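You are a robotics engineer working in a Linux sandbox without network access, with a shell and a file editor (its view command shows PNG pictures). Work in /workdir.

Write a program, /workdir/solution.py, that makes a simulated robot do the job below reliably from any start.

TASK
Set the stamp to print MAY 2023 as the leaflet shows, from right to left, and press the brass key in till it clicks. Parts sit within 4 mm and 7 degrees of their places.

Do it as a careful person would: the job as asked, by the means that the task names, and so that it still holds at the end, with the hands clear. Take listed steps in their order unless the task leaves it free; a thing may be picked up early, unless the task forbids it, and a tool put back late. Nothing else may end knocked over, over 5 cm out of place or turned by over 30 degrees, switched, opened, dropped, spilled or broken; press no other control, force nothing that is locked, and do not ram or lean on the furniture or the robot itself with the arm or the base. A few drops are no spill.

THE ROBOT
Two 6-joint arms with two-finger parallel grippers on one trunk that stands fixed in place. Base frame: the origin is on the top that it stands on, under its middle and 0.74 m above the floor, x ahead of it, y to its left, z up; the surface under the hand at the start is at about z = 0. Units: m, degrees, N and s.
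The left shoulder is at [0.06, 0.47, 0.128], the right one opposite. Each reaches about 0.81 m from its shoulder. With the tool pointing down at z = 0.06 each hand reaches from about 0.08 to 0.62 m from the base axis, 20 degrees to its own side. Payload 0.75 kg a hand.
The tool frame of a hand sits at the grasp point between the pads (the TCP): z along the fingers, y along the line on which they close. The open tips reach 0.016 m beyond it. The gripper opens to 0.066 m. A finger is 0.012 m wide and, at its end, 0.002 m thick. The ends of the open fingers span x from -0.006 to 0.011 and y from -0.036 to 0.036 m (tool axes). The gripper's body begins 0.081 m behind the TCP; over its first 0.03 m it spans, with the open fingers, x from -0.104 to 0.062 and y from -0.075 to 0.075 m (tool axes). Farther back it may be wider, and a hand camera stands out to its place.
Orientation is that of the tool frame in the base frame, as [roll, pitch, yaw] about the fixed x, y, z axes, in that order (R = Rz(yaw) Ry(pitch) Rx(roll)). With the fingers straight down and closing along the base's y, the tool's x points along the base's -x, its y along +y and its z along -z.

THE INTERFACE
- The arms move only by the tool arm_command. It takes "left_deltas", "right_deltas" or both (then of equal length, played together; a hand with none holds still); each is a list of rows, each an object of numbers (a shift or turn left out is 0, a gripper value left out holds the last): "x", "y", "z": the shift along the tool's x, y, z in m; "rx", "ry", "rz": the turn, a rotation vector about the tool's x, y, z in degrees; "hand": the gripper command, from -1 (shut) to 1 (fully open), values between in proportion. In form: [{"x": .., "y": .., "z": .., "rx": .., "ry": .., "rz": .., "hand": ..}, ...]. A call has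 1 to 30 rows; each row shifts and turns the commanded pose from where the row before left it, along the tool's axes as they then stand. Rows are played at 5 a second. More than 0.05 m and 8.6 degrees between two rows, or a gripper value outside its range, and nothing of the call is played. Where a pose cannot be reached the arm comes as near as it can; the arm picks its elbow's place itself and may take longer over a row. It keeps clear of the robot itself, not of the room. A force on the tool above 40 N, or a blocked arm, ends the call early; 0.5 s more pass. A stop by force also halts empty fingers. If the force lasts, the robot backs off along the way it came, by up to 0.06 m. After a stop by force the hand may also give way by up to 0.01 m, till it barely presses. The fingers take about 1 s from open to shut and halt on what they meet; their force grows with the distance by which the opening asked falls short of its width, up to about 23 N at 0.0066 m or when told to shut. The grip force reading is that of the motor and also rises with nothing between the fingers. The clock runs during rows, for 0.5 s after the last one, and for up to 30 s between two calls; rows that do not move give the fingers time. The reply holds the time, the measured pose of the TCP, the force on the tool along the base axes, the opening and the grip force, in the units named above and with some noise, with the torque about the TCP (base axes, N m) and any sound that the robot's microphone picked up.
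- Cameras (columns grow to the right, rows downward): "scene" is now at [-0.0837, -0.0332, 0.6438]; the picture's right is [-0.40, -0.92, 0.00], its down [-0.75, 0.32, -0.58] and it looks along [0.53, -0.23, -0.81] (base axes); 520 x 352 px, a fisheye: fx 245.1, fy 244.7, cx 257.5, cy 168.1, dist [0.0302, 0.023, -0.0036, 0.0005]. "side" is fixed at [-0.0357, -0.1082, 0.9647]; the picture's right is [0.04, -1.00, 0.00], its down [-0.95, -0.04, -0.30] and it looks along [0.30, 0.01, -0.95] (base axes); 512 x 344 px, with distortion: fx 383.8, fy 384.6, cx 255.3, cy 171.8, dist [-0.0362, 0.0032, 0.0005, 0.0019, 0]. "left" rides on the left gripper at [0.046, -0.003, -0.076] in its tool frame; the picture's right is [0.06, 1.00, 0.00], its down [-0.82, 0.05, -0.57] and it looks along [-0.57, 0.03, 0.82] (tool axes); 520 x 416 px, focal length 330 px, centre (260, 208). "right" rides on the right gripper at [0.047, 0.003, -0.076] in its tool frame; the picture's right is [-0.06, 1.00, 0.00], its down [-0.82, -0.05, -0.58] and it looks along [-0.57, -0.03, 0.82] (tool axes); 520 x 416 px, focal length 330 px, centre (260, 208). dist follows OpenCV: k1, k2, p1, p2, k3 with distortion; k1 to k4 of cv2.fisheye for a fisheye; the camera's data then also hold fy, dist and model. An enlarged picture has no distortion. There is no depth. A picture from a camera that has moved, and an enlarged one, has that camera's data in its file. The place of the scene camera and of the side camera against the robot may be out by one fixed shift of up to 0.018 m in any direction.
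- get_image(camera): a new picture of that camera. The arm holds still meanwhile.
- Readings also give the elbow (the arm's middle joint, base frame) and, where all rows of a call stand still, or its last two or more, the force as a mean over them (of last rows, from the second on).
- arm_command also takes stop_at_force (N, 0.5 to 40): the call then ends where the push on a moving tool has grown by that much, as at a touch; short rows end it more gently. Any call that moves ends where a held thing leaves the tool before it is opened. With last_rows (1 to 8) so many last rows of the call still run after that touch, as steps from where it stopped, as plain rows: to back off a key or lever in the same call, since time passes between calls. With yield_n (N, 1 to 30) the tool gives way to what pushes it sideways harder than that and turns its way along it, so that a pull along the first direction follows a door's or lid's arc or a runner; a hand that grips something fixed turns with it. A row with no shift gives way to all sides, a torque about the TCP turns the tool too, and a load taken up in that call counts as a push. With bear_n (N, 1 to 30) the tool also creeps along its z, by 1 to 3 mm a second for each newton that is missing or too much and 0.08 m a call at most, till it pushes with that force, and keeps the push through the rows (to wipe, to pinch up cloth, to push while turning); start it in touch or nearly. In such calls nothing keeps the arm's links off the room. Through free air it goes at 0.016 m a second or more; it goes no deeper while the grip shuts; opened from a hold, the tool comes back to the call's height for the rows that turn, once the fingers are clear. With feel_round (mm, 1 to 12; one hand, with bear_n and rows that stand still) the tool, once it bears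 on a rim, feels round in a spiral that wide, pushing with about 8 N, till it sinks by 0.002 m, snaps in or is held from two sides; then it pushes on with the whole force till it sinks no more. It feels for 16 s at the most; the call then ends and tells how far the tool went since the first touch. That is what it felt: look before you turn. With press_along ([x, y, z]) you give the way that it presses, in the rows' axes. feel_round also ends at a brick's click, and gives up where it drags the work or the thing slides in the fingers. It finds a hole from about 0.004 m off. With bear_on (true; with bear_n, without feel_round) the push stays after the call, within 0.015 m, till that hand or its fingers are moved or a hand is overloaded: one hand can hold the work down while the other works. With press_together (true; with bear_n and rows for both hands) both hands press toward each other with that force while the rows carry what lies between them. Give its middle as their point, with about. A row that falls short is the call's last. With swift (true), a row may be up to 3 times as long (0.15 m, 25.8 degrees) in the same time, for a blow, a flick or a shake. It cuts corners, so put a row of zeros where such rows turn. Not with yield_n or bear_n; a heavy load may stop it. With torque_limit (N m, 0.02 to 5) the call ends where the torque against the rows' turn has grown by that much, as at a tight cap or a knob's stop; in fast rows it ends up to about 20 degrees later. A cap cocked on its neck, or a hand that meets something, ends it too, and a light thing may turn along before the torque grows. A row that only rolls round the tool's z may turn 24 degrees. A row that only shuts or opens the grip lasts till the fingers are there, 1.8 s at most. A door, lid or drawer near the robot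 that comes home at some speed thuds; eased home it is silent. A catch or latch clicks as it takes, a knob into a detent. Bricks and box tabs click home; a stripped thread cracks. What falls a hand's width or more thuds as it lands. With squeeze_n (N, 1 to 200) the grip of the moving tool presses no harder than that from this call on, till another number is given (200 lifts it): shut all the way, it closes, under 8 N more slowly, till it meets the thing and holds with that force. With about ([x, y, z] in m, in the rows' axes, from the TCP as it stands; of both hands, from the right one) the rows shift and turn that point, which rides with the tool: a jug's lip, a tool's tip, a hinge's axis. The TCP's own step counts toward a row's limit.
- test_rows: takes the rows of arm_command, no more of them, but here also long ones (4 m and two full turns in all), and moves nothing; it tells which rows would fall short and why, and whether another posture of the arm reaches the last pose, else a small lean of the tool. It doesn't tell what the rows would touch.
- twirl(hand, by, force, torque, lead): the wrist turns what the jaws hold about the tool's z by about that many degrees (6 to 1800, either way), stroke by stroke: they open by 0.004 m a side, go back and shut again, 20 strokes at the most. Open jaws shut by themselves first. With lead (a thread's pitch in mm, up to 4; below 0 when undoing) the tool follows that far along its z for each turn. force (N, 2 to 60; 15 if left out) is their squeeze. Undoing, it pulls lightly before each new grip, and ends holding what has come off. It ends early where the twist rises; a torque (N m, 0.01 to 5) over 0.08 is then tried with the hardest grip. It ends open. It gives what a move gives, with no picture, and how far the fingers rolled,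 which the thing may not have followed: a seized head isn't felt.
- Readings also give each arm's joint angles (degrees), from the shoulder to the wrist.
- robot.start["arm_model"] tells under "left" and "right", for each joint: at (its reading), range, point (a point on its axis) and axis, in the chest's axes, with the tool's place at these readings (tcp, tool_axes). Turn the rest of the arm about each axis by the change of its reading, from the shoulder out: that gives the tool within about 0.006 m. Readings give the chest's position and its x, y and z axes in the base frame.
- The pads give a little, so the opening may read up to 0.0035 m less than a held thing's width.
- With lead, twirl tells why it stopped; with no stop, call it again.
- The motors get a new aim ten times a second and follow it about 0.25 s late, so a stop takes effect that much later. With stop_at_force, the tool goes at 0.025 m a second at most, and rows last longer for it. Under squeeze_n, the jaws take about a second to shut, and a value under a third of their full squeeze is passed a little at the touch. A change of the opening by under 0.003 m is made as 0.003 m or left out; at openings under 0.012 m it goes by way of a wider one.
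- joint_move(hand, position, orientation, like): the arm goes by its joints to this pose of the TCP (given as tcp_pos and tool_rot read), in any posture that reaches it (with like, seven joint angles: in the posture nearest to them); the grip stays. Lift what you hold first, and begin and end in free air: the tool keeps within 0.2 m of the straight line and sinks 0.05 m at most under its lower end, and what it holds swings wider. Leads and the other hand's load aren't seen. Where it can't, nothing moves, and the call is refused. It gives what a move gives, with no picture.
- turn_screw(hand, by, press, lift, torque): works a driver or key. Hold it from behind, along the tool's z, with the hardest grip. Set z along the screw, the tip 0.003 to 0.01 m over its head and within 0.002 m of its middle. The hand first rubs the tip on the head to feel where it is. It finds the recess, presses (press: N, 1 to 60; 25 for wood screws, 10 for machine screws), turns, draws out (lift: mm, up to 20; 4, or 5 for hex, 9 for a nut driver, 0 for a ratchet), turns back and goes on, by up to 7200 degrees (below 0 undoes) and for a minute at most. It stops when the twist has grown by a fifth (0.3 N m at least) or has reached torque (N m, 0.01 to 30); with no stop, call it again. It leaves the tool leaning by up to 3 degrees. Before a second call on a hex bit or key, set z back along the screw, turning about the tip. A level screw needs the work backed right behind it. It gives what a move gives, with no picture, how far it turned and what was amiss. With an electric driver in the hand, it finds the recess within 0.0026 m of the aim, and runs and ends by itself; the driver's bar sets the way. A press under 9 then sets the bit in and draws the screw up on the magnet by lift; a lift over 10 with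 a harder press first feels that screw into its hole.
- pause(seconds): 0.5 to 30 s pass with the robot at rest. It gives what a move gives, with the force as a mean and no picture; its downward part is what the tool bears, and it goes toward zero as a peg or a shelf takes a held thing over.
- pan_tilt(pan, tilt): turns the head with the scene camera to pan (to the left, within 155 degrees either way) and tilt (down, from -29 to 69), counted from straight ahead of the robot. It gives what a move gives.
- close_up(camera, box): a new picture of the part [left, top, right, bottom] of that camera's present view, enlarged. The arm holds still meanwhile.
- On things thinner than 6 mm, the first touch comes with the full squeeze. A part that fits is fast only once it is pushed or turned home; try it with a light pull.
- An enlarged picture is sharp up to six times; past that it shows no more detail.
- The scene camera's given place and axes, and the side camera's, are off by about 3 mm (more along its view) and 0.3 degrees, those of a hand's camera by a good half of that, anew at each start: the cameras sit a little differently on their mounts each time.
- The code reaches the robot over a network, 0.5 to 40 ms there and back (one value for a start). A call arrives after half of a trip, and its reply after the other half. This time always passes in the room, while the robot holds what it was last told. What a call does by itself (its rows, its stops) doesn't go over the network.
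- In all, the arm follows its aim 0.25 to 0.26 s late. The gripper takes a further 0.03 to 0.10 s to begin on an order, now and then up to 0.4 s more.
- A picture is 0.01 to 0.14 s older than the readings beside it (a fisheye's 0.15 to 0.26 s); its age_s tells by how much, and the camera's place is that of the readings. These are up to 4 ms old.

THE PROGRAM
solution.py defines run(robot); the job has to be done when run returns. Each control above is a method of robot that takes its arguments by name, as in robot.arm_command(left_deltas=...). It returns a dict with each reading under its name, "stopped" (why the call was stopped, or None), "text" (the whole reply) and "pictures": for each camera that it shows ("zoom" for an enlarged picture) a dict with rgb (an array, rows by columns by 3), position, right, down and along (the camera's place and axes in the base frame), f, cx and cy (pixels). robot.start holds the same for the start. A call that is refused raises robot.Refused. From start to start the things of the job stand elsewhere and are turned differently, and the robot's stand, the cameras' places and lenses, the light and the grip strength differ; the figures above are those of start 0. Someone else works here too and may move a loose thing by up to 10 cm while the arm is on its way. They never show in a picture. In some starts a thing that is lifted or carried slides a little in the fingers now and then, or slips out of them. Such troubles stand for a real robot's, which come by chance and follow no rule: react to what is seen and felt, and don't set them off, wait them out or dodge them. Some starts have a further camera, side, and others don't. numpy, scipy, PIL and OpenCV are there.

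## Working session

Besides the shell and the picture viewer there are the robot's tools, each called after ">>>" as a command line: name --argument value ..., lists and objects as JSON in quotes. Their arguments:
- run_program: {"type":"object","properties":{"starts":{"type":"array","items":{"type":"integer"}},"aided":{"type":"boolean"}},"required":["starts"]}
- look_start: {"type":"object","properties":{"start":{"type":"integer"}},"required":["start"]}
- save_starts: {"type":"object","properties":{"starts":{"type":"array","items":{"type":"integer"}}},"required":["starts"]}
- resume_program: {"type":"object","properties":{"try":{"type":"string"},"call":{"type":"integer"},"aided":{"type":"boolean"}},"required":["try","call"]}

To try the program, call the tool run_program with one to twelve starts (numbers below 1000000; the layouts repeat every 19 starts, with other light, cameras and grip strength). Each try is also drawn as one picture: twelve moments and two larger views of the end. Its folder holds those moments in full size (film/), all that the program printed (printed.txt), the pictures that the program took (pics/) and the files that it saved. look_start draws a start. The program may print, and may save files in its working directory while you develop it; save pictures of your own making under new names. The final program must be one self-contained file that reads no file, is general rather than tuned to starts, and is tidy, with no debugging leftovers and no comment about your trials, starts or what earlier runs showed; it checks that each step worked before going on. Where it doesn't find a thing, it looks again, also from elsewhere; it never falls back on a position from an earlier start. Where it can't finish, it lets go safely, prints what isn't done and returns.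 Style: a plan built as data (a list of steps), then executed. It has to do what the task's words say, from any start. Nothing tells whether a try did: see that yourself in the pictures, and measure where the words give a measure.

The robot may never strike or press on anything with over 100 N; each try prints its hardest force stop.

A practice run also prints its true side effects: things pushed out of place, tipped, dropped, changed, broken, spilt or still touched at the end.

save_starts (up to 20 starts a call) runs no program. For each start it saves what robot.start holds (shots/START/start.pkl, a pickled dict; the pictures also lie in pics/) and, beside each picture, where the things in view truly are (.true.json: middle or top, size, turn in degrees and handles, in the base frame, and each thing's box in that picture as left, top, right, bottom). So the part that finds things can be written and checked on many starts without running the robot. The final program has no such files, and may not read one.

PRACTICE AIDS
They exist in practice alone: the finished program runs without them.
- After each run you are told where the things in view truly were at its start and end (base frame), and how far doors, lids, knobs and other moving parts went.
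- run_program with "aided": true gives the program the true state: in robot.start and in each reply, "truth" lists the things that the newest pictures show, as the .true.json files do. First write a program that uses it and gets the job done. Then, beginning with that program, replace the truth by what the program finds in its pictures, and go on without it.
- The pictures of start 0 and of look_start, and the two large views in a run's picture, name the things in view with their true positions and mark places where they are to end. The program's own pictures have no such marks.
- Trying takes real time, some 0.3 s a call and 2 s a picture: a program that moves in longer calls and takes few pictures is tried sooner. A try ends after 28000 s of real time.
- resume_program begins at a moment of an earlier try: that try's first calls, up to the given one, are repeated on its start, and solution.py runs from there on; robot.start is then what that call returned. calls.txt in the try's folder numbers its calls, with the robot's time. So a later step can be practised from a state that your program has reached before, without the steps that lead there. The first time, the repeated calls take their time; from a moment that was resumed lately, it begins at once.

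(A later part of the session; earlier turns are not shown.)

>>> run_program --starts '[1016,1017,1018,1019,1021,1022]'

```text
start 1016: the program ran to its end; ended at 727 s after 563 calls; force stops 0; side effects: none; picture: runs/041_start1016/film.png
truly, at the start (base frame, m): letter m block middle [0.146, 0.235, 0.011], turned -22.0 degrees; letter a block middle [0.381, 0.159, 0.027], turned -179.0 degrees; letter y block middle [0.144, -0.111, 0.013], turned -123.0 degrees; blank spacer middle [0.363, -0.036, 0.025], turned 127.0 degrees; figure two block middle [0.273, -0.245, 0.027], turned -167.0 degrees; figure zero block middle [0.348, -0.122, 0.027], turned 144.0 degrees; figure two block middle [0.383, 0.042, 0.027], turned 114.0 degrees; figure three block middle [0.204, 0.01, 0.027], turned -76.0 degrees; locking key middle [0.183, -0.089, 0.021], turned 157.0 degrees; type holder middle [0.25, -0.025, 0.03], turned -90.0 degrees; typesetting slate middle [0.28, -0.025, 0.011], turned -90.0 degrees; figure four block middle [0.28, 0.21, 0.027], turned -92.0 degrees; stamp leaflet middle [0.538, -0.047, 0.133], turned -98.0 degrees; letter n block middle [0.28, -0.205, 0.027], turned -91.0 degrees; letter j block middle [0.34, -0.205, 0.027], turned -89.0 degrees; letter u block middle [0.22, 0.21, 0.027], turned -87.0 degrees
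truly, at the end (base frame, m): letter m block middle [0.25, -0.081, 0.047], turned -90.0 degrees; letter a block middle [0.25, -0.062, 0.047], turned -90.0 degrees; letter y block middle [0.25, -0.045, 0.047], turned -90.0 degrees; blank spacer middle [0.25, -0.032, 0.045], turned 90.0 degrees; figure two block middle [0.25, -0.021, 0.047], turned -90.0 degrees; figure zero block middle [0.25, -0.007, 0.047], turned -90.0 degrees; figure two block middle [0.25, 0.007, 0.047], turned -90.0 degrees; figure three block middle [0.25, 0.02, 0.047], turned -90.0 degrees; locking key middle [0.25, 0.034, 0.045], turned -90.0 degrees; figure four block middle [0.28, 0.21, 0.027], turned -92.0 degrees; letter u block middle [0.22, 0.21, 0.027], turned -87.0 degrees; letter n block middle [0.28, -0.205, 0.027], turned -91.0 degrees; letter j block middle [0.34, -0.205, 0.027], turned -89.0 degrees; red ink pad lid middle [0.125, 0.647, 0.008], turned -73.0 degrees; ink pad block middle [0.21, 0.722, 0.013], turned -90.0 degrees; cloth middle [0.386, 0.725, 0.019], its own corners [[0.465, 0.715, 0.001], [0.421, 0.634, 0.003], [0.278, 0.659, 0.022], [0.41, 0.782, 0.003]], 23% lying open
the M is not where it was; looking again
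The stamp is set to MAY 2023 and locked.

start 1017: the program ran to its end; ended at 917 s after 741 calls; force stops 0; side effects: none; picture: runs/041_start1017/film.png
truly, at the start (base frame, m): letter m block middle [0.19, -0.022, 0.027], turned 39.0 degrees; letter a block middle [0.34, -0.109, 0.027], turned -128.0 degrees; letter y block middle [0.339, -0.279, 0.027], turned -58.0 degrees; blank spacer middle [0.365, 0.028, 0.025], turned 97.0 degrees; figure two block middle [0.132, -0.226, 0.01], turned -99.0 degrees; figure zero block middle [0.293, 0.04, 0.027], turned 122.0 degrees; figure two block middle [0.194, -0.067, 0.027], turned 177.0 degrees; figure three block middle [0.156, -0.279, 0.013], turned 115.0 degrees; locking key middle [0.156, -0.183, 0.007], turned -110.0 degrees; letter j block middle [0.34, -0.205, 0.027], turned -89.0 degrees; letter n block middle [0.28, -0.205, 0.027], turned -91.0 degrees; cloth middle [0.386, 0.725, 0.019], its own corners [[0.466, 0.715, 0.001], [0.422, 0.634, 0.003], [0.278, 0.659, 0.022], [0.411, 0.782, 0.003]], 23% lying open; figure four block middle [0.28, 0.21, 0.027], turned -92.0 degrees; letter u block middle [0.22, 0.21, 0.027], turned -88.0 degrees; ink pad block middle [0.21, 0.722, 0.013], turned -90.0 degrees; red ink pad lid middle [0.125, 0.647, 0.008], turned -73.0 degrees
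truly, at the end (base frame, m): letter m block middle [0.25, -0.081, 0.047], turned -90.0 degrees; letter a block middle [0.25, -0.062, 0.047], turned -90.0 degrees; letter y block middle [0.25, -0.045, 0.047], turned -90.0 degrees; blank spacer middle [0.25, -0.032, 0.045], turned 90.0 degrees; figure two block middle [0.25, 0.007, 0.047], turned -90.0 degrees; figure zero block middle [0.25, -0.007, 0.047], turned -90.0 degrees; figure two block middle [0.25, -0.021, 0.047], turned -90.0 degrees; figure three block middle [0.25, 0.02, 0.047], turned -90.0 degrees; locking key middle [0.25, 0.035, 0.045], turned -90.0 degrees; figure four block middle [0.28, 0.21, 0.027], turned -92.0 degrees; letter n block middle [0.28, -0.205, 0.027], turned -91.0 degrees; letter u block middle [0.22, 0.21, 0.027], turned -88.0 degrees; letter j block middle [0.34, -0.205, 0.027], turned -89.0 degrees; red ink pad lid middle [0.125, 0.647, 0.008], turned -73.0 degrees; ink pad block middle [0.21, 0.722, 0.013], turned -90.0 degrees; cloth middle [0.386, 0.725, 0.019], its own corners [[0.466, 0.715, 0.001], [0.422, 0.634, 0.003], [0.278, 0.659, 0.022], [0.411, 0.782, 0.003]], 23% lying open
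The key does not click; turning it over
The stamp is set to MAY 2023 and locked.

start 1018: the program ran to its end; ended at 884 s after 702 calls; force stops 0; side effects: none; picture: runs/041_start1018/film.png
truly, at the start (base frame, m): letter m block middle [0.194, 0.037, 0.027], turned 107.0 degrees; letter a block middle [0.136, -0.21, 0.013], turned 151.0 degrees; letter y block middle [0.154, -0.044, 0.013], turned 65.0 degrees; blank spacer middle [0.401, 0.13, 0.011], turned 83.0 degrees; figure two block middle [0.127, -0.104, 0.007], turned -78.0 degrees; figure zero block middle [0.354, -0.338, 0.027], turned -177.0 degrees; figure two block middle [0.386, -0.07, 0.027], turned 15.0 degrees; figure three block middle [0.358, -0.119, 0.027], turned 152.0 degrees; locking key middle [0.157, -0.315, 0.007], turned -177.0 degrees; type holder middle [0.25, -0.075, 0.03], turned -90.0 degrees; typesetting slate middle [0.28, -0.075, 0.011], turned -90.0 degrees; figure four block middle [0.28, 0.16, 0.027], turned -92.0 degrees; letter u block middle [0.22, 0.16, 0.027], turned -87.0 degrees; letter n block middle [0.28, -0.255, 0.027], turned -91.0 degrees; stamp leaflet middle [0.557, -0.103, 0.133], turned -91.0 degrees; letter j block middle [0.34, -0.255, 0.027], turned -89.0 degrees
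truly, at the end (base frame, m): letter m block middle [0.25, -0.132, 0.047], turned -90.0 degrees; letter a block middle [0.25, -0.112, 0.047], turned -90.0 degrees; letter y block middle [0.25, -0.095, 0.047], turned -90.0 degrees; blank spacer middle [0.25, -0.083, 0.045], turned -90.0 degrees; figure two block middle [0.25, -0.043, 0.047], turned -90.0 degrees; figure zero block middle [0.25, -0.057, 0.047], turned -90.0 degrees; figure two block middle [0.25, -0.071, 0.047], turned -90.0 degrees; figure three block middle [0.25, -0.03, 0.047], turned -90.0 degrees; locking key middle [0.25, -0.016, 0.045], turned -90.0 degrees; letter n block middle [0.28, -0.255, 0.027], turned -91.0 degrees; letter j block middle [0.34, -0.255, 0.027], turned -89.0 degrees; red ink pad lid middle [0.125, 0.597, 0.008], turned -73.0 degrees; ink pad block middle [0.21, 0.672, 0.013], turned -90.0 degrees; cloth middle [0.386, 0.675, 0.019], its own corners [[0.465, 0.665, 0.001], [0.421, 0.584, 0.003], [0.278, 0.609, 0.022], [0.41, 0.732, 0.003]], 23% lying open; figure four block middle [0.28, 0.16, 0.027], turned -92.0 degrees; letter u block middle [0.22, 0.16, 0.027], turned -87.0 degrees
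The key does not click; turning it over
The stamp is set to MAY 2023 and locked.

start 1019: the program ran to its end; ended at 777 s after 638 calls; force stops 0; side effects: none; picture: runs/041_start1019/film.png
truly, at the start (base frame, m): letter m block middle [0.363, -0.073, 0.027], turned 50.0 degrees; letter a block middle [0.396, -0.024, 0.027], turned -48.0 degrees; letter y block middle [0.373, -0.156, 0.027], turned 102.0 degrees; blank spacer middle [0.321, -0.15, 0.025], turned -25.0 degrees; figure two block middle [0.377, -0.326, 0.013], turned 64.0 degrees; figure zero block middle [0.236, -0.321, 0.013], turned 42.0 degrees; figure two block middle [0.225, 0.199, 0.027], turned 141.0 degrees; figure three block middle [0.32, -0.322, 0.013], turned -67.0 degrees; locking key middle [0.18, -0.195, 0.007], turned -7.0 degrees; type holder middle [0.3, -0.025, 0.03], turned -90.0 degrees; typesetting slate middle [0.33, -0.025, 0.011], turned -90.0 degrees; figure four block middle [0.33, 0.21, 0.027], turned -92.0 degrees; letter u block middle [0.27, 0.21, 0.027], turned -88.0 degrees; stamp leaflet middle [0.589, -0.041, 0.133], turned -97.0 degrees; letter j block middle [0.39, -0.205, 0.027], turned -89.0 degrees; letter n block middle [0.33, -0.205, 0.027], turned -91.0 degrees
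truly, at the end (base frame, m): letter m block middle [0.299, -0.082, 0.047], turned -90.0 degrees; letter a block middle [0.3, -0.062, 0.047], turned -90.0 degrees; letter y block middle [0.3, -0.045, 0.047], turned -90.0 degrees; blank spacer middle [0.3, -0.032, 0.045], turned -90.0 degrees; figure two block middle [0.3, 0.007, 0.047], turned -90.0 degrees; figure zero block middle [0.3, -0.007, 0.047], turned -90.0 degrees; figure two block middle [0.3, -0.021, 0.047], turned -90.0 degrees; figure three block middle [0.3, 0.02, 0.047], turned -90.0 degrees; locking key middle [0.3, 0.034, 0.045], turned 90.0 degrees; letter u block middle [0.27, 0.21, 0.027], turned -88.0 degrees; figure four block middle [0.33, 0.21, 0.027], turned -92.0 degrees; letter n block middle [0.33, -0.205, 0.027], turned -91.0 degrees; red ink pad lid middle [0.175, 0.647, 0.008], turned -73.0 degrees; letter j block middle [0.39, -0.205, 0.027], turned -89.0 degrees; ink pad block middle [0.26, 0.722, 0.013], turned -90.0 degrees; blue ink pad lid middle [0.175, 0.722, 0.008], turned -88.0 degrees
The key does not click; turning it over
The stamp is set to MAY 2023 and locked.

start 1021: the program ran to its end; ended at 1232 s after 973 calls; force stops 0; side effects: none; picture: runs/041_start1021/film.png
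truly, at the start (base frame, m): letter m block middle [0.301, -0.086, 0.027], turned 62.0 degrees; letter a block middle [0.375, -0.2, 0.01], turned 113.0 degrees; letter y block middle [0.088, -0.039, 0.008], turned 119.0 degrees; blank spacer middle [0.272, 0.027, 0.025], turned 97.0 degrees; figure two block middle [0.278, -0.362, 0.007], turned 110.0 degrees; figure zero block middle [0.361, -0.153, 0.007], turned 146.0 degrees; figure two block middle [0.104, 0.107, 0.007], turned -84.0 degrees; figure three block middle [0.378, 0.081, 0.01], turned 96.0 degrees; locking key middle [0.193, -0.387, 0.007], turned -17.0 degrees; cloth middle [0.336, 0.675, 0.019], its own corners [[0.416, 0.665, 0.001], [0.372, 0.584, 0.003], [0.228, 0.609, 0.022], [0.361, 0.732, 0.003]], 23% lying open; letter j block middle [0.29, -0.255, 0.027], turned -89.0 degrees; letter n block middle [0.23, -0.255, 0.027], turned -91.0 degrees; ink pad block middle [0.16, 0.672, 0.013], turned -90.0 degrees; figure four block middle [0.23, 0.16, 0.027], turned -92.0 degrees; letter u block middle [0.17, 0.16, 0.027], turned -88.0 degrees; stamp leaflet middle [0.498, -0.089, 0.133], turned -87.0 degrees
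truly, at the end (base frame, m): letter m block middle [0.2, -0.131, 0.047], turned -90.0 degrees; letter a block middle [0.2, -0.112, 0.047], turned -90.0 degrees; letter y block middle [0.2, -0.095, 0.047], turned -90.0 degrees; blank spacer middle [0.2, -0.082, 0.045], turned -90.0 degrees; figure two block middle [0.2, -0.071, 0.047], turned -90.0 degrees; figure zero block middle [0.2, -0.057, 0.047], turned 90.0 degrees; figure two block middle [0.2, -0.043, 0.047], turned -90.0 degrees; figure three block middle [0.2, -0.03, 0.047], turned -90.0 degrees; locking key middle [0.2, -0.016, 0.045], turned -90.0 degrees; letter j block middle [0.29, -0.255, 0.027], turned -89.0 degrees; letter n block middle [0.23, -0.255, 0.027], turned -91.0 degrees; cloth middle [0.336, 0.675, 0.019], its own corners [[0.416, 0.665, 0.001], [0.372, 0.584, 0.003], [0.228, 0.609, 0.022], [0.361, 0.732, 0.003]], 23% lying open; ink pad block middle [0.16, 0.672, 0.013], turned -90.0 degrees; figure four block middle [0.23, 0.16, 0.027], turned -92.0 degrees; letter u block middle [0.17, 0.16, 0.027], turned -88.0 degrees; type holder middle [0.2, -0.075, 0.03], turned -90.0 degrees
The key does not click; turning it over
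The stamp is set to MAY 2023 and locked.

start 1022: the program ran to its end; ended at 636 s after 504 calls; force stops 0; side effects: none; picture: runs/041_start1022/film.png
truly, at the start (base frame, m): letter m block middle [0.2, 0.128, 0.013], turned -25.0 degrees; letter a block middle [0.249, 0.265, 0.009], turned -73.0 degrees; letter y block middle [0.234, 0.023, 0.027], turned 56.0 degrees; blank spacer middle [0.389, 0.184, 0.025], turned -135.0 degrees; figure two block middle [0.43, -0.117, 0.027], turned 19.0 degrees; figure zero block middle [0.387, -0.267, 0.027], turned 160.0 degrees; figure two block middle [0.277, -0.134, 0.027], turned 165.0 degrees; figure three block middle [0.241, 0.068, 0.027], turned -142.0 degrees; locking key middle [0.434, -0.066, 0.021], turned -4.0 degrees; letter j block middle [0.39, -0.205, 0.027], turned -89.0 degrees; letter n block middle [0.33, -0.205, 0.027], turned -91.0 degrees; figure four block middle [0.33, 0.21, 0.027], turned -92.0 degrees; letter u block middle [0.27, 0.21, 0.027], turned -88.0 degrees; type holder middle [0.3, -0.025, 0.03], turned -90.0 degrees; typesetting slate middle [0.33, -0.025, 0.011], turned -90.0 degrees; stamp leaflet middle [0.589, 0.0, 0.133], turned -86.0 degrees
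truly, at the end (base frame, m): letter m block middle [0.3, -0.082, 0.047], turned -90.0 degrees; letter a block middle [0.3, -0.062, 0.047], turned -90.0 degrees; letter y block middle [0.3, -0.045, 0.047], turned -90.0 degrees; blank spacer middle [0.301, -0.033, 0.045], turned 90.0 degrees; figure two block middle [0.3, 0.007, 0.047], turned -90.0 degrees; figure zero block middle [0.3, -0.007, 0.047], turned 90.0 degrees; figure two block middle [0.3, -0.021, 0.047], turned -90.0 degrees; figure three block middle [0.301, 0.02, 0.047], turned -90.0 degrees; locking key middle [0.3, 0.034, 0.045], turned 90.0 degrees; letter u block middle [0.27, 0.21, 0.027], turned -88.0 degrees; letter n block middle [0.33, -0.205, 0.027], turned -91.0 degrees; figure four block middle [0.33, 0.21, 0.027], turned -92.0 degrees; red ink pad lid middle [0.175, 0.647, 0.008], turned -73.0 degrees; letter j block middle [0.39, -0.205, 0.027], turned -89.0 degrees; ink pad block middle [0.26, 0.722, 0.013], turned -90.0 degrees; blue ink pad lid middle [0.175, 0.722, 0.008], turned -88.0 degrees
The stamp is set to MAY 2023 and locked.
```

```bash
cd /workdir; cmp solution.py final_v2.py && cmp solution.py runs/041_start1021/solution.py && echo same; grep -ci "snap" runs/041_start*/calls.txt; head -c 600 runs/041_start1021/calls.txt; ls runs/041_start1021/film
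```

```text
same
runs/041_start1016/calls.txt:0
runs/041_start1017/calls.txt:0
runs/041_start1018/calls.txt:0
runs/041_start1019/calls.txt:0
runs/041_start1021/calls.txt:0
runs/041_start1022/calls.txt:0
1 1.2 s joint_move
2 2.4 s joint_move
3 3.9 s pan_tilt
4 3.9 s get_image
5 4.0 s close_up
6 4.3 s close_up
7 4.3 s close_up
8 4.4 s close_up
9 4.4 s close_up
10 4.5 s close_up
11 4.5 s close_up
12 4.6 s close_up
13 4.6 s close_up
14 6.5 s test_rows
15 9.8 s arm_command
16 9.8 s get_image
17 10.3 s test_rows
18 12.1 s arm_command
19 12.1 s get_image
20 12.3 s test_rows
21 14.3 s arm_command
22 14.3 s get_image
23 14.4 s test_rows
24 17.0 s arm_command
25 17.0 s get_image
26 17.2 s test_rows
27 19.9 s arm_command
28 20.0 s get_image
29 20.1 s test_rows
30 25.6 s arm_command
31 25.6 s get_image
300_0s.png
01_41s.png
02_94s.png
03_158s.png
04_220s.png
05_307s.png
06_428s.png
07_595s.png
08_772s.png
09_949s.png
10_1110s.png
11_1232s.png
```

View /workdir/runs/041_start1021/film.png

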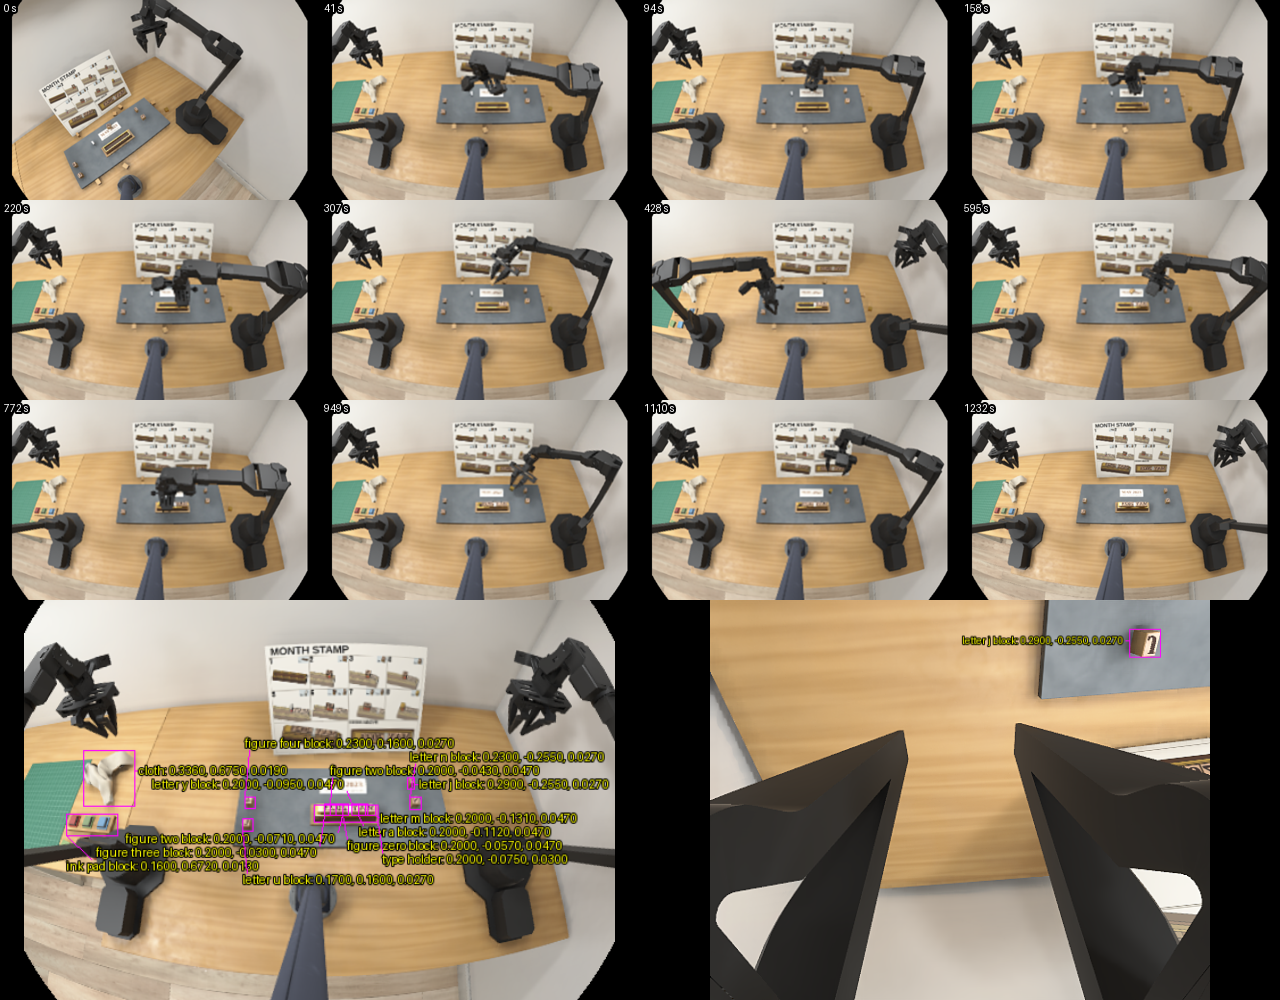

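>>> run_program --starts '[1008,1011,1020,1023,1024,1025]'

```text
start 1008: the program ran to its end; ended at 709 s after 556 calls; force stops 0; side effects: none; picture: runs/042_start1008/film.png
truly, at the start (base frame, m): letter m block middle [0.329, 0.049, 0.027], turned -128.0 degrees; letter a block middle [0.158, -0.142, 0.027], turned -30.0 degrees; letter y block middle [0.121, -0.17, 0.027], turned 22.0 degrees; blank spacer middle [0.315, 0.152, 0.025], turned -7.0 degrees; figure two block middle [0.219, 0.122, 0.027], turned -84.0 degrees; figure zero block middle [0.082, 0.061, 0.007], turned 40.0 degrees; figure two block middle [0.248, 0.066, 0.027], turned 158.0 degrees; figure three block middle [0.284, 0.123, 0.027], turned 69.0 degrees; locking key middle [0.259, -0.312, 0.01], turned -87.0 degrees; stamp leaflet middle [0.458, -0.037, 0.133], turned -89.0 degrees; letter j block middle [0.29, -0.205, 0.027], turned -89.0 degrees; letter n block middle [0.23, -0.205, 0.027], turned -91.0 degrees; type holder middle [0.2, -0.025, 0.03], turned -90.0 degrees; typesetting slate middle [0.23, -0.025, 0.011], turned -90.0 degrees; figure four block middle [0.23, 0.21, 0.027], turned -92.0 degrees; letter u block middle [0.17, 0.21, 0.027], turned -88.0 degrees
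truly, at the end (base frame, m): letter m block middle [0.2, -0.082, 0.047], turned -90.0 degrees; letter a block middle [0.2, -0.062, 0.047], turned -90.0 degrees; letter y block middle [0.201, -0.045, 0.047], turned -90.0 degrees; blank spacer middle [0.2, -0.033, 0.045], turned 90.0 degrees; figure two block middle [0.201, -0.021, 0.047], turned -90.0 degrees; figure zero block middle [0.2, -0.007, 0.047], turned 90.0 degrees; figure two block middle [0.201, 0.007, 0.047], turned -90.0 degrees; figure three block middle [0.201, 0.02, 0.047], turned -90.0 degrees; locking key middle [0.2, 0.034, 0.045], turned 90.0 degrees; figure four block middle [0.23, 0.21, 0.027], turned -92.0 degrees; letter j block middle [0.29, -0.205, 0.027], turned -89.0 degrees; letter n block middle [0.23, -0.205, 0.027], turned -91.0 degrees; letter u block middle [0.17, 0.21, 0.027], turned -88.0 degrees; cloth middle [0.336, 0.725, 0.019], its own corners [[0.416, 0.715, 0.001], [0.372, 0.634, 0.003], [0.228, 0.659, 0.022], [0.361, 0.782, 0.003]], 23% lying open; red ink pad lid middle [0.075, 0.647, 0.008], turned -73.0 degrees; ink pad block middle [0.16, 0.722, 0.013], turned -90.0 degrees
The stamp is set to MAY 2023 and locked.

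start 1011: the program ran to its end; ended at 823 s after 673 calls; force stops 0; side effects: none; picture: runs/042_start1011/film.png
truly, at the start (base frame, m): letter m block middle [0.096, -0.048, 0.027], turned 137.0 degrees; letter a block middle [0.282, -0.141, 0.027], turned 53.0 degrees; letter y block middle [0.225, -0.264, 0.027], turned -57.0 degrees; blank spacer middle [0.083, -0.095, 0.025], turned -136.0 degrees; figure two block middle [0.254, -0.09, 0.027], turned -176.0 degrees; figure zero block middle [0.251, -0.016, 0.027], turned 24.0 degrees; figure two block middle [0.274, 0.029, 0.027], turned 8.0 degrees; figure three block middle [0.215, 0.016, 0.027], turned -46.0 degrees; locking key middle [0.308, -0.191, 0.011], turned -10.0 degrees; letter j block middle [0.24, -0.205, 0.027], turned -89.0 degrees; letter n block middle [0.18, -0.205, 0.027], turned -91.0 degrees; cloth middle [0.286, 0.725, 0.019], its own corners [[0.366, 0.715, 0.001], [0.322, 0.634, 0.003], [0.178, 0.659, 0.022], [0.311, 0.782, 0.003]], 23% lying open; stamp leaflet middle [0.452, -0.059, 0.133], turned -93.0 degrees; figure four block middle [0.18, 0.21, 0.027], turned -92.0 degrees
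truly, at the end (base frame, m): letter m block middle [0.15, -0.082, 0.047], turned -90.0 degrees; letter a block middle [0.15, -0.062, 0.047], turned -90.0 degrees; letter y block middle [0.15, -0.045, 0.047], turned -90.0 degrees; blank spacer middle [0.151, -0.033, 0.045], turned 90.0 degrees; figure two block middle [0.151, -0.021, 0.047], turned -90.0 degrees; figure zero block middle [0.15, -0.007, 0.047], turned 90.0 degrees; figure two block middle [0.151, 0.007, 0.047], turned -90.0 degrees; figure three block middle [0.151, 0.02, 0.047], turned -90.0 degrees; locking key middle [0.15, 0.034, 0.045], turned -90.0 degrees; letter j block middle [0.24, -0.205, 0.027], turned -89.0 degrees; figure four block middle [0.18, 0.21, 0.027], turned -92.0 degrees; letter n block middle [0.18, -0.205, 0.027], turned -91.0 degrees; letter u block middle [0.12, 0.21, 0.027], turned -88.0 degrees; cloth middle [0.286, 0.725, 0.019], its own corners [[0.366, 0.715, 0.001], [0.322, 0.634, 0.003], [0.178, 0.659, 0.022], [0.311, 0.782, 0.003]], 23% lying open; red ink pad lid middle [0.025, 0.647, 0.008], turned -73.0 degrees; ink pad block middle [0.11, 0.722, 0.013], turned -90.0 degrees
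The key does not click; turning it over
The stamp is set to MAY 2023 and locked.

start 1020: the program ran to its end; ended at 761 s after 603 calls; force stops 0; side effects: none; picture: runs/042_start1020/film.png
truly, at the start (base frame, m): letter m block middle [0.274, -0.121, 0.027], turned 6.0 degrees; letter a block middle [0.137, 0.235, 0.027], turned 169.0 degrees; letter y block middle [0.307, -0.241, 0.027], turned 102.0 degrees; blank spacer middle [0.09, -0.077, 0.005], turned -173.0 degrees; figure two block middle [0.089, -0.203, 0.013], turned 173.0 degrees; figure zero block middle [0.149, -0.321, 0.007], turned -59.0 degrees; figure two block middle [0.209, 0.083, 0.027], turned -169.0 degrees; figure three block middle [0.174, -0.124, 0.027], turned 116.0 degrees; locking key middle [0.13, -0.131, 0.021], turned 76.0 degrees; letter j block middle [0.29, -0.205, 0.027], turned -89.0 degrees; cloth middle [0.336, 0.725, 0.019], its own corners [[0.416, 0.715, 0.001], [0.372, 0.634, 0.003], [0.228, 0.659, 0.022], [0.361, 0.782, 0.003]], 23% lying open; letter n block middle [0.23, -0.205, 0.027], turned -91.0 degrees; figure four block middle [0.23, 0.21, 0.027], turned -92.0 degrees; letter u block middle [0.17, 0.21, 0.027], turned -88.0 degrees; ink pad block middle [0.16, 0.722, 0.013], turned -90.0 degrees
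truly, at the end (base frame, m): letter m block middle [0.2, -0.081, 0.047], turned -90.0 degrees; letter a block middle [0.2, -0.062, 0.047], turned -90.0 degrees; letter y block middle [0.2, -0.045, 0.047], turned -90.0 degrees; blank spacer middle [0.2, -0.032, 0.045], turned 90.0 degrees; figure two block middle [0.2, -0.021, 0.047], turned -90.0 degrees; figure zero block middle [0.2, -0.007, 0.047], turned 90.0 degrees; figure two block middle [0.2, 0.007, 0.047], turned -90.0 degrees; figure three block middle [0.2, 0.02, 0.047], turned -90.0 degrees; locking key middle [0.2, 0.035, 0.045], turned -90.0 degrees; figure four block middle [0.23, 0.21, 0.027], turned -92.0 degrees; letter j block middle [0.29, -0.205, 0.027], turned -89.0 degrees; letter n block middle [0.23, -0.205, 0.027], turned -91.0 degrees; letter u block middle [0.17, 0.21, 0.027], turned -88.0 degrees; cloth middle [0.336, 0.725, 0.019], its own corners [[0.416, 0.715, 0.001], [0.372, 0.634, 0.003], [0.228, 0.659, 0.022], [0.361, 0.782, 0.003]], 23% lying open; red ink pad lid middle [0.075, 0.647, 0.008], turned -73.0 degrees; ink pad block middle [0.16, 0.722, 0.013], turned -90.0 degrees
The stamp is set to MAY 2023 and locked.

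start 1023: the program ran to its end; ended at 705 s after 604 calls; force stops 0; side effects: none; picture: runs/042_start1023/film.png
truly, at the start (base frame, m): letter m block middle [0.2, -0.153, 0.027], turned -54.0 degrees; letter a block middle [0.306, 0.018, 0.027], turned 89.0 degrees; letter y block middle [0.13, 0.011, 0.027], turned -125.0 degrees; blank spacer middle [0.362, -0.035, 0.005], turned 143.0 degrees; figure two block middle [0.084, -0.308, 0.007], turned 97.0 degrees; figure zero block middle [0.245, 0.054, 0.027], turned -61.0 degrees; figure two block middle [0.304, -0.084, 0.027], turned 141.0 degrees; figure three block middle [0.371, -0.215, 0.006], turned 79.0 degrees; locking key middle [0.294, -0.263, 0.021], turned -20.0 degrees; letter j block middle [0.29, -0.205, 0.027], turned -89.0 degrees; letter n block middle [0.23, -0.205, 0.027], turned -91.0 degrees; cloth middle [0.336, 0.725, 0.019], its own corners [[0.416, 0.715, 0.001], [0.372, 0.634, 0.003], [0.228, 0.659, 0.022], [0.361, 0.782, 0.003]], 23% lying open; figure four block middle [0.23, 0.21, 0.027], turned -92.0 degrees; letter u block middle [0.17, 0.21, 0.027], turned -88.0 degrees; stamp leaflet middle [0.481, -0.027, 0.133], turned -90.0 degrees; ink pad block middle [0.16, 0.722, 0.013], turned -90.0 degrees
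truly, at the end (base frame, m): letter m block middle [0.2, -0.082, 0.047], turned -90.0 degrees; letter a block middle [0.2, -0.062, 0.047], turned -90.0 degrees; letter y block middle [0.2, -0.045, 0.047], turned -90.0 degrees; blank spacer middle [0.2, -0.033, 0.045], turned 90.0 degrees; figure two block middle [0.201, 0.008, 0.047], turned -91.0 degrees; figure zero block middle [0.201, -0.006, 0.047], turned 90.0 degrees; figure two block middle [0.2, -0.021, 0.047], turned -90.0 degrees; figure three block middle [0.29, -0.124, 0.02], turned 73.0 degrees; locking key middle [0.294, -0.263, 0.021], turned -20.0 degrees; figure four block middle [0.23, 0.21, 0.027], turned -92.0 degrees; letter j block middle [0.29, -0.205, 0.027], turned -89.0 degrees; letter n block middle [0.23, -0.205, 0.027], turned -91.0 degrees; letter u block middle [0.17, 0.21, 0.027], turned -88.0 degrees; cloth middle [0.336, 0.725, 0.019], its own corners [[0.416, 0.715, 0.001], [0.372, 0.634, 0.003], [0.228, 0.659, 0.022], [0.361, 0.782, 0.003]], 23% lying open; red ink pad lid middle [0.075, 0.647, 0.008], turned -73.0 degrees; ink pad block middle [0.16, 0.722, 0.013], turned -90.0 degrees
Stopped: the 3 could not be set. Not done: set the 3, set the key, press the key in, take the hands away.

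start 1024: the program ran to its end; ended at 1108 s after 887 calls; force stops 0; side effects: none; picture: runs/042_start1024/film.png
truly, at the start (base frame, m): letter m block middle [0.3, 0.041, 0.027], turned -180.0 degrees; letter a block middle [0.093, -0.021, 0.01], turned 82.0 degrees; letter y block middle [0.353, -0.082, 0.01], turned -174.0 degrees; blank spacer middle [0.275, -0.005, 0.025], turned 25.0 degrees; figure two block middle [0.19, -0.32, 0.01], turned 105.0 degrees; figure zero block middle [0.375, -0.187, 0.01], turned 82.0 degrees; figure two block middle [0.16, -0.149, 0.027], turned -48.0 degrees; figure three block middle [0.184, -0.222, 0.027], turned -141.0 degrees; locking key middle [0.128, -0.287, 0.021], turned -102.0 degrees; cloth middle [0.336, 0.725, 0.019], its own corners [[0.415, 0.715, 0.001], [0.371, 0.634, 0.003], [0.228, 0.659, 0.022], [0.36, 0.782, 0.003]], 23% lying open; figure four block middle [0.23, 0.21, 0.027], turned -92.0 degrees; letter n block middle [0.23, -0.205, 0.027], turned -91.0 degrees; letter j block middle [0.29, -0.205, 0.027], turned -89.0 degrees; letter u block middle [0.17, 0.21, 0.027], turned -87.0 degrees; ink pad block middle [0.16, 0.722, 0.013], turned -90.0 degrees; red ink pad lid middle [0.075, 0.647, 0.008], turned -73.0 degrees
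truly, at the end (base frame, m): letter m block middle [0.2, -0.082, 0.047], turned -90.0 degrees; letter a block middle [0.2, -0.062, 0.047], turned -90.0 degrees; letter y block middle [0.2, -0.045, 0.047], turned -90.0 degrees; blank spacer middle [0.2, -0.032, 0.045], turned -90.0 degrees; figure two block middle [0.2, 0.007, 0.047], turned -90.0 degrees; figure zero block middle [0.201, -0.007, 0.047], turned -90.0 degrees; figure two block middle [0.2, -0.021, 0.047], turned -90.0 degrees; figure three block middle [0.201, 0.02, 0.047], turned -90.0 degrees; locking key middle [0.2, 0.034, 0.045], turned 90.0 degrees; letter j block middle [0.29, -0.205, 0.027], turned -89.0 degrees; figure four block middle [0.23, 0.21, 0.027], turned -92.0 degrees; letter n block middle [0.23, -0.205, 0.027], turned -91.0 degrees; letter u block middle [0.17, 0.21, 0.027], turned -87.0 degrees; cloth middle [0.336, 0.725, 0.019], its own corners [[0.415, 0.715, 0.001], [0.371, 0.634, 0.003], [0.228, 0.659, 0.022], [0.36, 0.782, 0.003]], 23% lying open; red ink pad lid middle [0.075, 0.647, 0.008], turned -73.0 degrees; ink pad block middle [0.16, 0.722, 0.013], turned -90.0 degrees
The key does not click; turning it over
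The stamp is set to MAY 2023 and locked.

start 1025: the program ran to its end; ended at 888 s after 706 calls; force stops 0; side effects: none; picture: runs/042_start1025/film.png
truly, at the start (base frame, m): letter m block middle [0.413, 0.129, 0.027], turned -58.0 degrees; letter a block middle [0.379, 0.09, 0.027], turned 107.0 degrees; letter y block middle [0.286, -0.13, 0.027], turned -88.0 degrees; blank spacer middle [0.226, -0.062, 0.025], turned -67.0 degrees; figure two block middle [0.364, 0.043, 0.027], turned -20.0 degrees; figure zero block middle [0.191, -0.296, 0.013], turned 49.0 degrees; figure two block middle [0.266, 0.098, 0.027], turned 96.0 degrees; figure three block middle [0.187, 0.108, 0.006], turned 131.0 degrees; locking key middle [0.203, -0.174, 0.01], turned -177.0 degrees; letter n block middle [0.33, -0.205, 0.027], turned -91.0 degrees; figure four block middle [0.33, 0.21, 0.027], turned -92.0 degrees; letter j block middle [0.39, -0.205, 0.027], turned -89.0 degrees; letter u block middle [0.27, 0.21, 0.027], turned -88.0 degrees; type holder middle [0.3, -0.025, 0.03], turned -90.0 degrees; typesetting slate middle [0.33, -0.025, 0.011], turned -90.0 degrees; stamp leaflet middle [0.6, 0.004, 0.133], turned -86.0 degrees
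truly, at the end (base frame, m): letter m block middle [0.3, -0.082, 0.047], turned -90.0 degrees; letter a block middle [0.3, -0.062, 0.047], turned -90.0 degrees; letter y block middle [0.3, -0.045, 0.047], turned -90.0 degrees; blank spacer middle [0.3, -0.033, 0.045], turned 90.0 degrees; figure two block middle [0.3, -0.021, 0.047], turned -90.0 degrees; figure zero block middle [0.3, -0.007, 0.047], turned -90.0 degrees; figure two block middle [0.3, 0.007, 0.047], turned -90.0 degrees; figure three block middle [0.3, 0.02, 0.047], turned -90.0 degrees; locking key middle [0.3, 0.034, 0.045], turned -90.0 degrees; letter u block middle [0.27, 0.21, 0.027], turned -88.0 degrees; figure four block middle [0.33, 0.21, 0.027], turned -92.0 degrees; letter n block middle [0.33, -0.205, 0.027], turned -91.0 degrees; red ink pad lid middle [0.175, 0.647, 0.008], turned -73.0 degrees; letter j block middle [0.39, -0.205, 0.027], turned -89.0 degrees; ink pad block middle [0.26, 0.722, 0.013], turned -90.0 degrees; blue ink pad lid middle [0.175, 0.722, 0.008], turned -88.0 degrees
The key does not click; turning it over
The stamp is set to MAY 2023 and locked.
```

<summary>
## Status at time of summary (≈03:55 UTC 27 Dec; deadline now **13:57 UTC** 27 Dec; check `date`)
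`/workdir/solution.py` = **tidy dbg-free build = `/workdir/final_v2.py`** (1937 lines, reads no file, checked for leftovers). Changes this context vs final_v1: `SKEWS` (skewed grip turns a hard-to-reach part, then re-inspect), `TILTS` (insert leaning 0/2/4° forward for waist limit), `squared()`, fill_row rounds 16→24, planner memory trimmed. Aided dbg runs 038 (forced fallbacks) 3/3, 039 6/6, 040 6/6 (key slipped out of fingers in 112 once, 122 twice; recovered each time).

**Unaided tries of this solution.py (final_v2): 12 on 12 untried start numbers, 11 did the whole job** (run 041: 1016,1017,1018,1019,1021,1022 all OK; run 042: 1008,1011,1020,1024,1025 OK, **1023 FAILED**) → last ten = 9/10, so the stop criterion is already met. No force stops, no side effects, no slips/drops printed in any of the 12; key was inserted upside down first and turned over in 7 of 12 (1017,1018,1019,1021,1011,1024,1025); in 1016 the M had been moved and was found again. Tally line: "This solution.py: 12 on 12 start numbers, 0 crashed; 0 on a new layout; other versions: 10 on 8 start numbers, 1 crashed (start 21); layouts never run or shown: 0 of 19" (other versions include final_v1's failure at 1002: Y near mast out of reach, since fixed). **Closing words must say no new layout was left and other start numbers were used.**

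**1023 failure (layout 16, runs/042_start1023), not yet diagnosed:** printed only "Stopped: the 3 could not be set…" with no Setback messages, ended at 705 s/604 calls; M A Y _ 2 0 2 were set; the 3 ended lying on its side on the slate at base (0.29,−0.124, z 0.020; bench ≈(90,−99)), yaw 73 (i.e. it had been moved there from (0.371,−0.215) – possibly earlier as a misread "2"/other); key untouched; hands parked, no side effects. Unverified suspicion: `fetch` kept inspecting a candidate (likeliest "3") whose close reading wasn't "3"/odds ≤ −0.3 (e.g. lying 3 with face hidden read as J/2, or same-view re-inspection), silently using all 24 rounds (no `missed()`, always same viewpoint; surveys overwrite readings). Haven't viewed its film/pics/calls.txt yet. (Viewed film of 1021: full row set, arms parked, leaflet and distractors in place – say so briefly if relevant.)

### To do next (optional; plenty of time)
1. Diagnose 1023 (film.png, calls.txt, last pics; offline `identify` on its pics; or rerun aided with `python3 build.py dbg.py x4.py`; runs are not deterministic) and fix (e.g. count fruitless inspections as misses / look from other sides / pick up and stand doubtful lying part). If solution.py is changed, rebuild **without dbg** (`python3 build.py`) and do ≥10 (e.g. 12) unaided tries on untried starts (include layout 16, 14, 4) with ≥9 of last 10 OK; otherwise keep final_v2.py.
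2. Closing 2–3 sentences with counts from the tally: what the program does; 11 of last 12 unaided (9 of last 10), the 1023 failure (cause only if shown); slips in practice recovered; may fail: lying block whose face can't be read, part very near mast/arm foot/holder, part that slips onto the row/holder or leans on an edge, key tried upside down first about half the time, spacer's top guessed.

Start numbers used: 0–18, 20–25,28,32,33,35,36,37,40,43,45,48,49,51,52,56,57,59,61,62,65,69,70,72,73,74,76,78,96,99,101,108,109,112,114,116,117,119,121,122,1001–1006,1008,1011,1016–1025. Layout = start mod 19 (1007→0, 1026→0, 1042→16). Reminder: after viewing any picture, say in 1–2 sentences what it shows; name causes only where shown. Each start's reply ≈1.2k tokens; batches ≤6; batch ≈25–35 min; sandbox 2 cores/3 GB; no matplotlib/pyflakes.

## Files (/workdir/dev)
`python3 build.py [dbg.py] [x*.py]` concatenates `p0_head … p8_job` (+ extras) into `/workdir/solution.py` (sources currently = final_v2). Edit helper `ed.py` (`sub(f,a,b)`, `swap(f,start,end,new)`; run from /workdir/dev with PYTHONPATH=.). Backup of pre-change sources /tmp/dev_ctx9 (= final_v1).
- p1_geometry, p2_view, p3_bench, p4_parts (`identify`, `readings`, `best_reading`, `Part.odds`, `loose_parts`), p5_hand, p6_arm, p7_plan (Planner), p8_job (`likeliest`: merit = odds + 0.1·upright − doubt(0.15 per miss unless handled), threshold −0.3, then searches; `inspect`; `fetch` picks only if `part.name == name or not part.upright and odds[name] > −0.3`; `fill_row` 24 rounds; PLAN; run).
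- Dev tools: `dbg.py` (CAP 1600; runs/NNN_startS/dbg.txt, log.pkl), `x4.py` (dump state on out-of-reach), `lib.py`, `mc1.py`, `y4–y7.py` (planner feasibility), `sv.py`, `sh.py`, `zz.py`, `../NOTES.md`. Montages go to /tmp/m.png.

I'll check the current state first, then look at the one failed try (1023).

```bash
cd /workdir; cmp solution.py final_v2.py && echo same; ls runs | tail -15; ls runs/042_start1023; cat runs/042_start1023/printed.txt; ls runs/042_start1023/pics | wc -l; tail -40 runs/042_start1023/calls.txt
```

```text
same
040_start119
040_start121
040_start122
041_start1016
041_start1017
041_start1018
041_start1019
041_start1021
041_start1022
042_start1008
042_start1011
042_start1020
042_start1023
042_start1024
042_start1025
calls.txt
film
film.png
pics
printed.txt
solution.py
Stopped: the 3 could not be set. Not done: set the 3, set the key, press the key in, take the hands away.
364
565 676.4 s get_image
566 676.5 s close_up
567 677.9 s test_rows
568 678.7 s arm_command
569 678.7 s get_image
570 678.8 s close_up
571 681.0 s test_rows
572 681.7 s arm_command
573 681.7 s get_image
574 681.9 s close_up
575 683.7 s test_rows
576 684.4 s arm_command
577 684.4 s get_image
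578 684.6 s close_up
579 686.0 s test_rows
580 686.8 s arm_command
581 686.8 s get_image
582 687.0 s close_up
583 688.6 s test_rows
584 689.4 s arm_command
585 689.4 s get_image
586 689.5 s close_up
587 691.0 s test_rows
588 691.7 s arm_command
589 691.8 s get_image
590 691.9 s close_up
591 693.4 s test_rows
592 694.2 s arm_command
593 694.2 s get_image
594 694.4 s close_up
595 696.5 s test_rows
596 697.2 s arm_command
597 697.2 s get_image
598 697.4 s close_up
599 699.3 s test_rows
600 700.0 s arm_command
601 700.1 s get_image
602 700.2 s close_up
603 702.1 s arm_command
604 705.5 s arm_command
```

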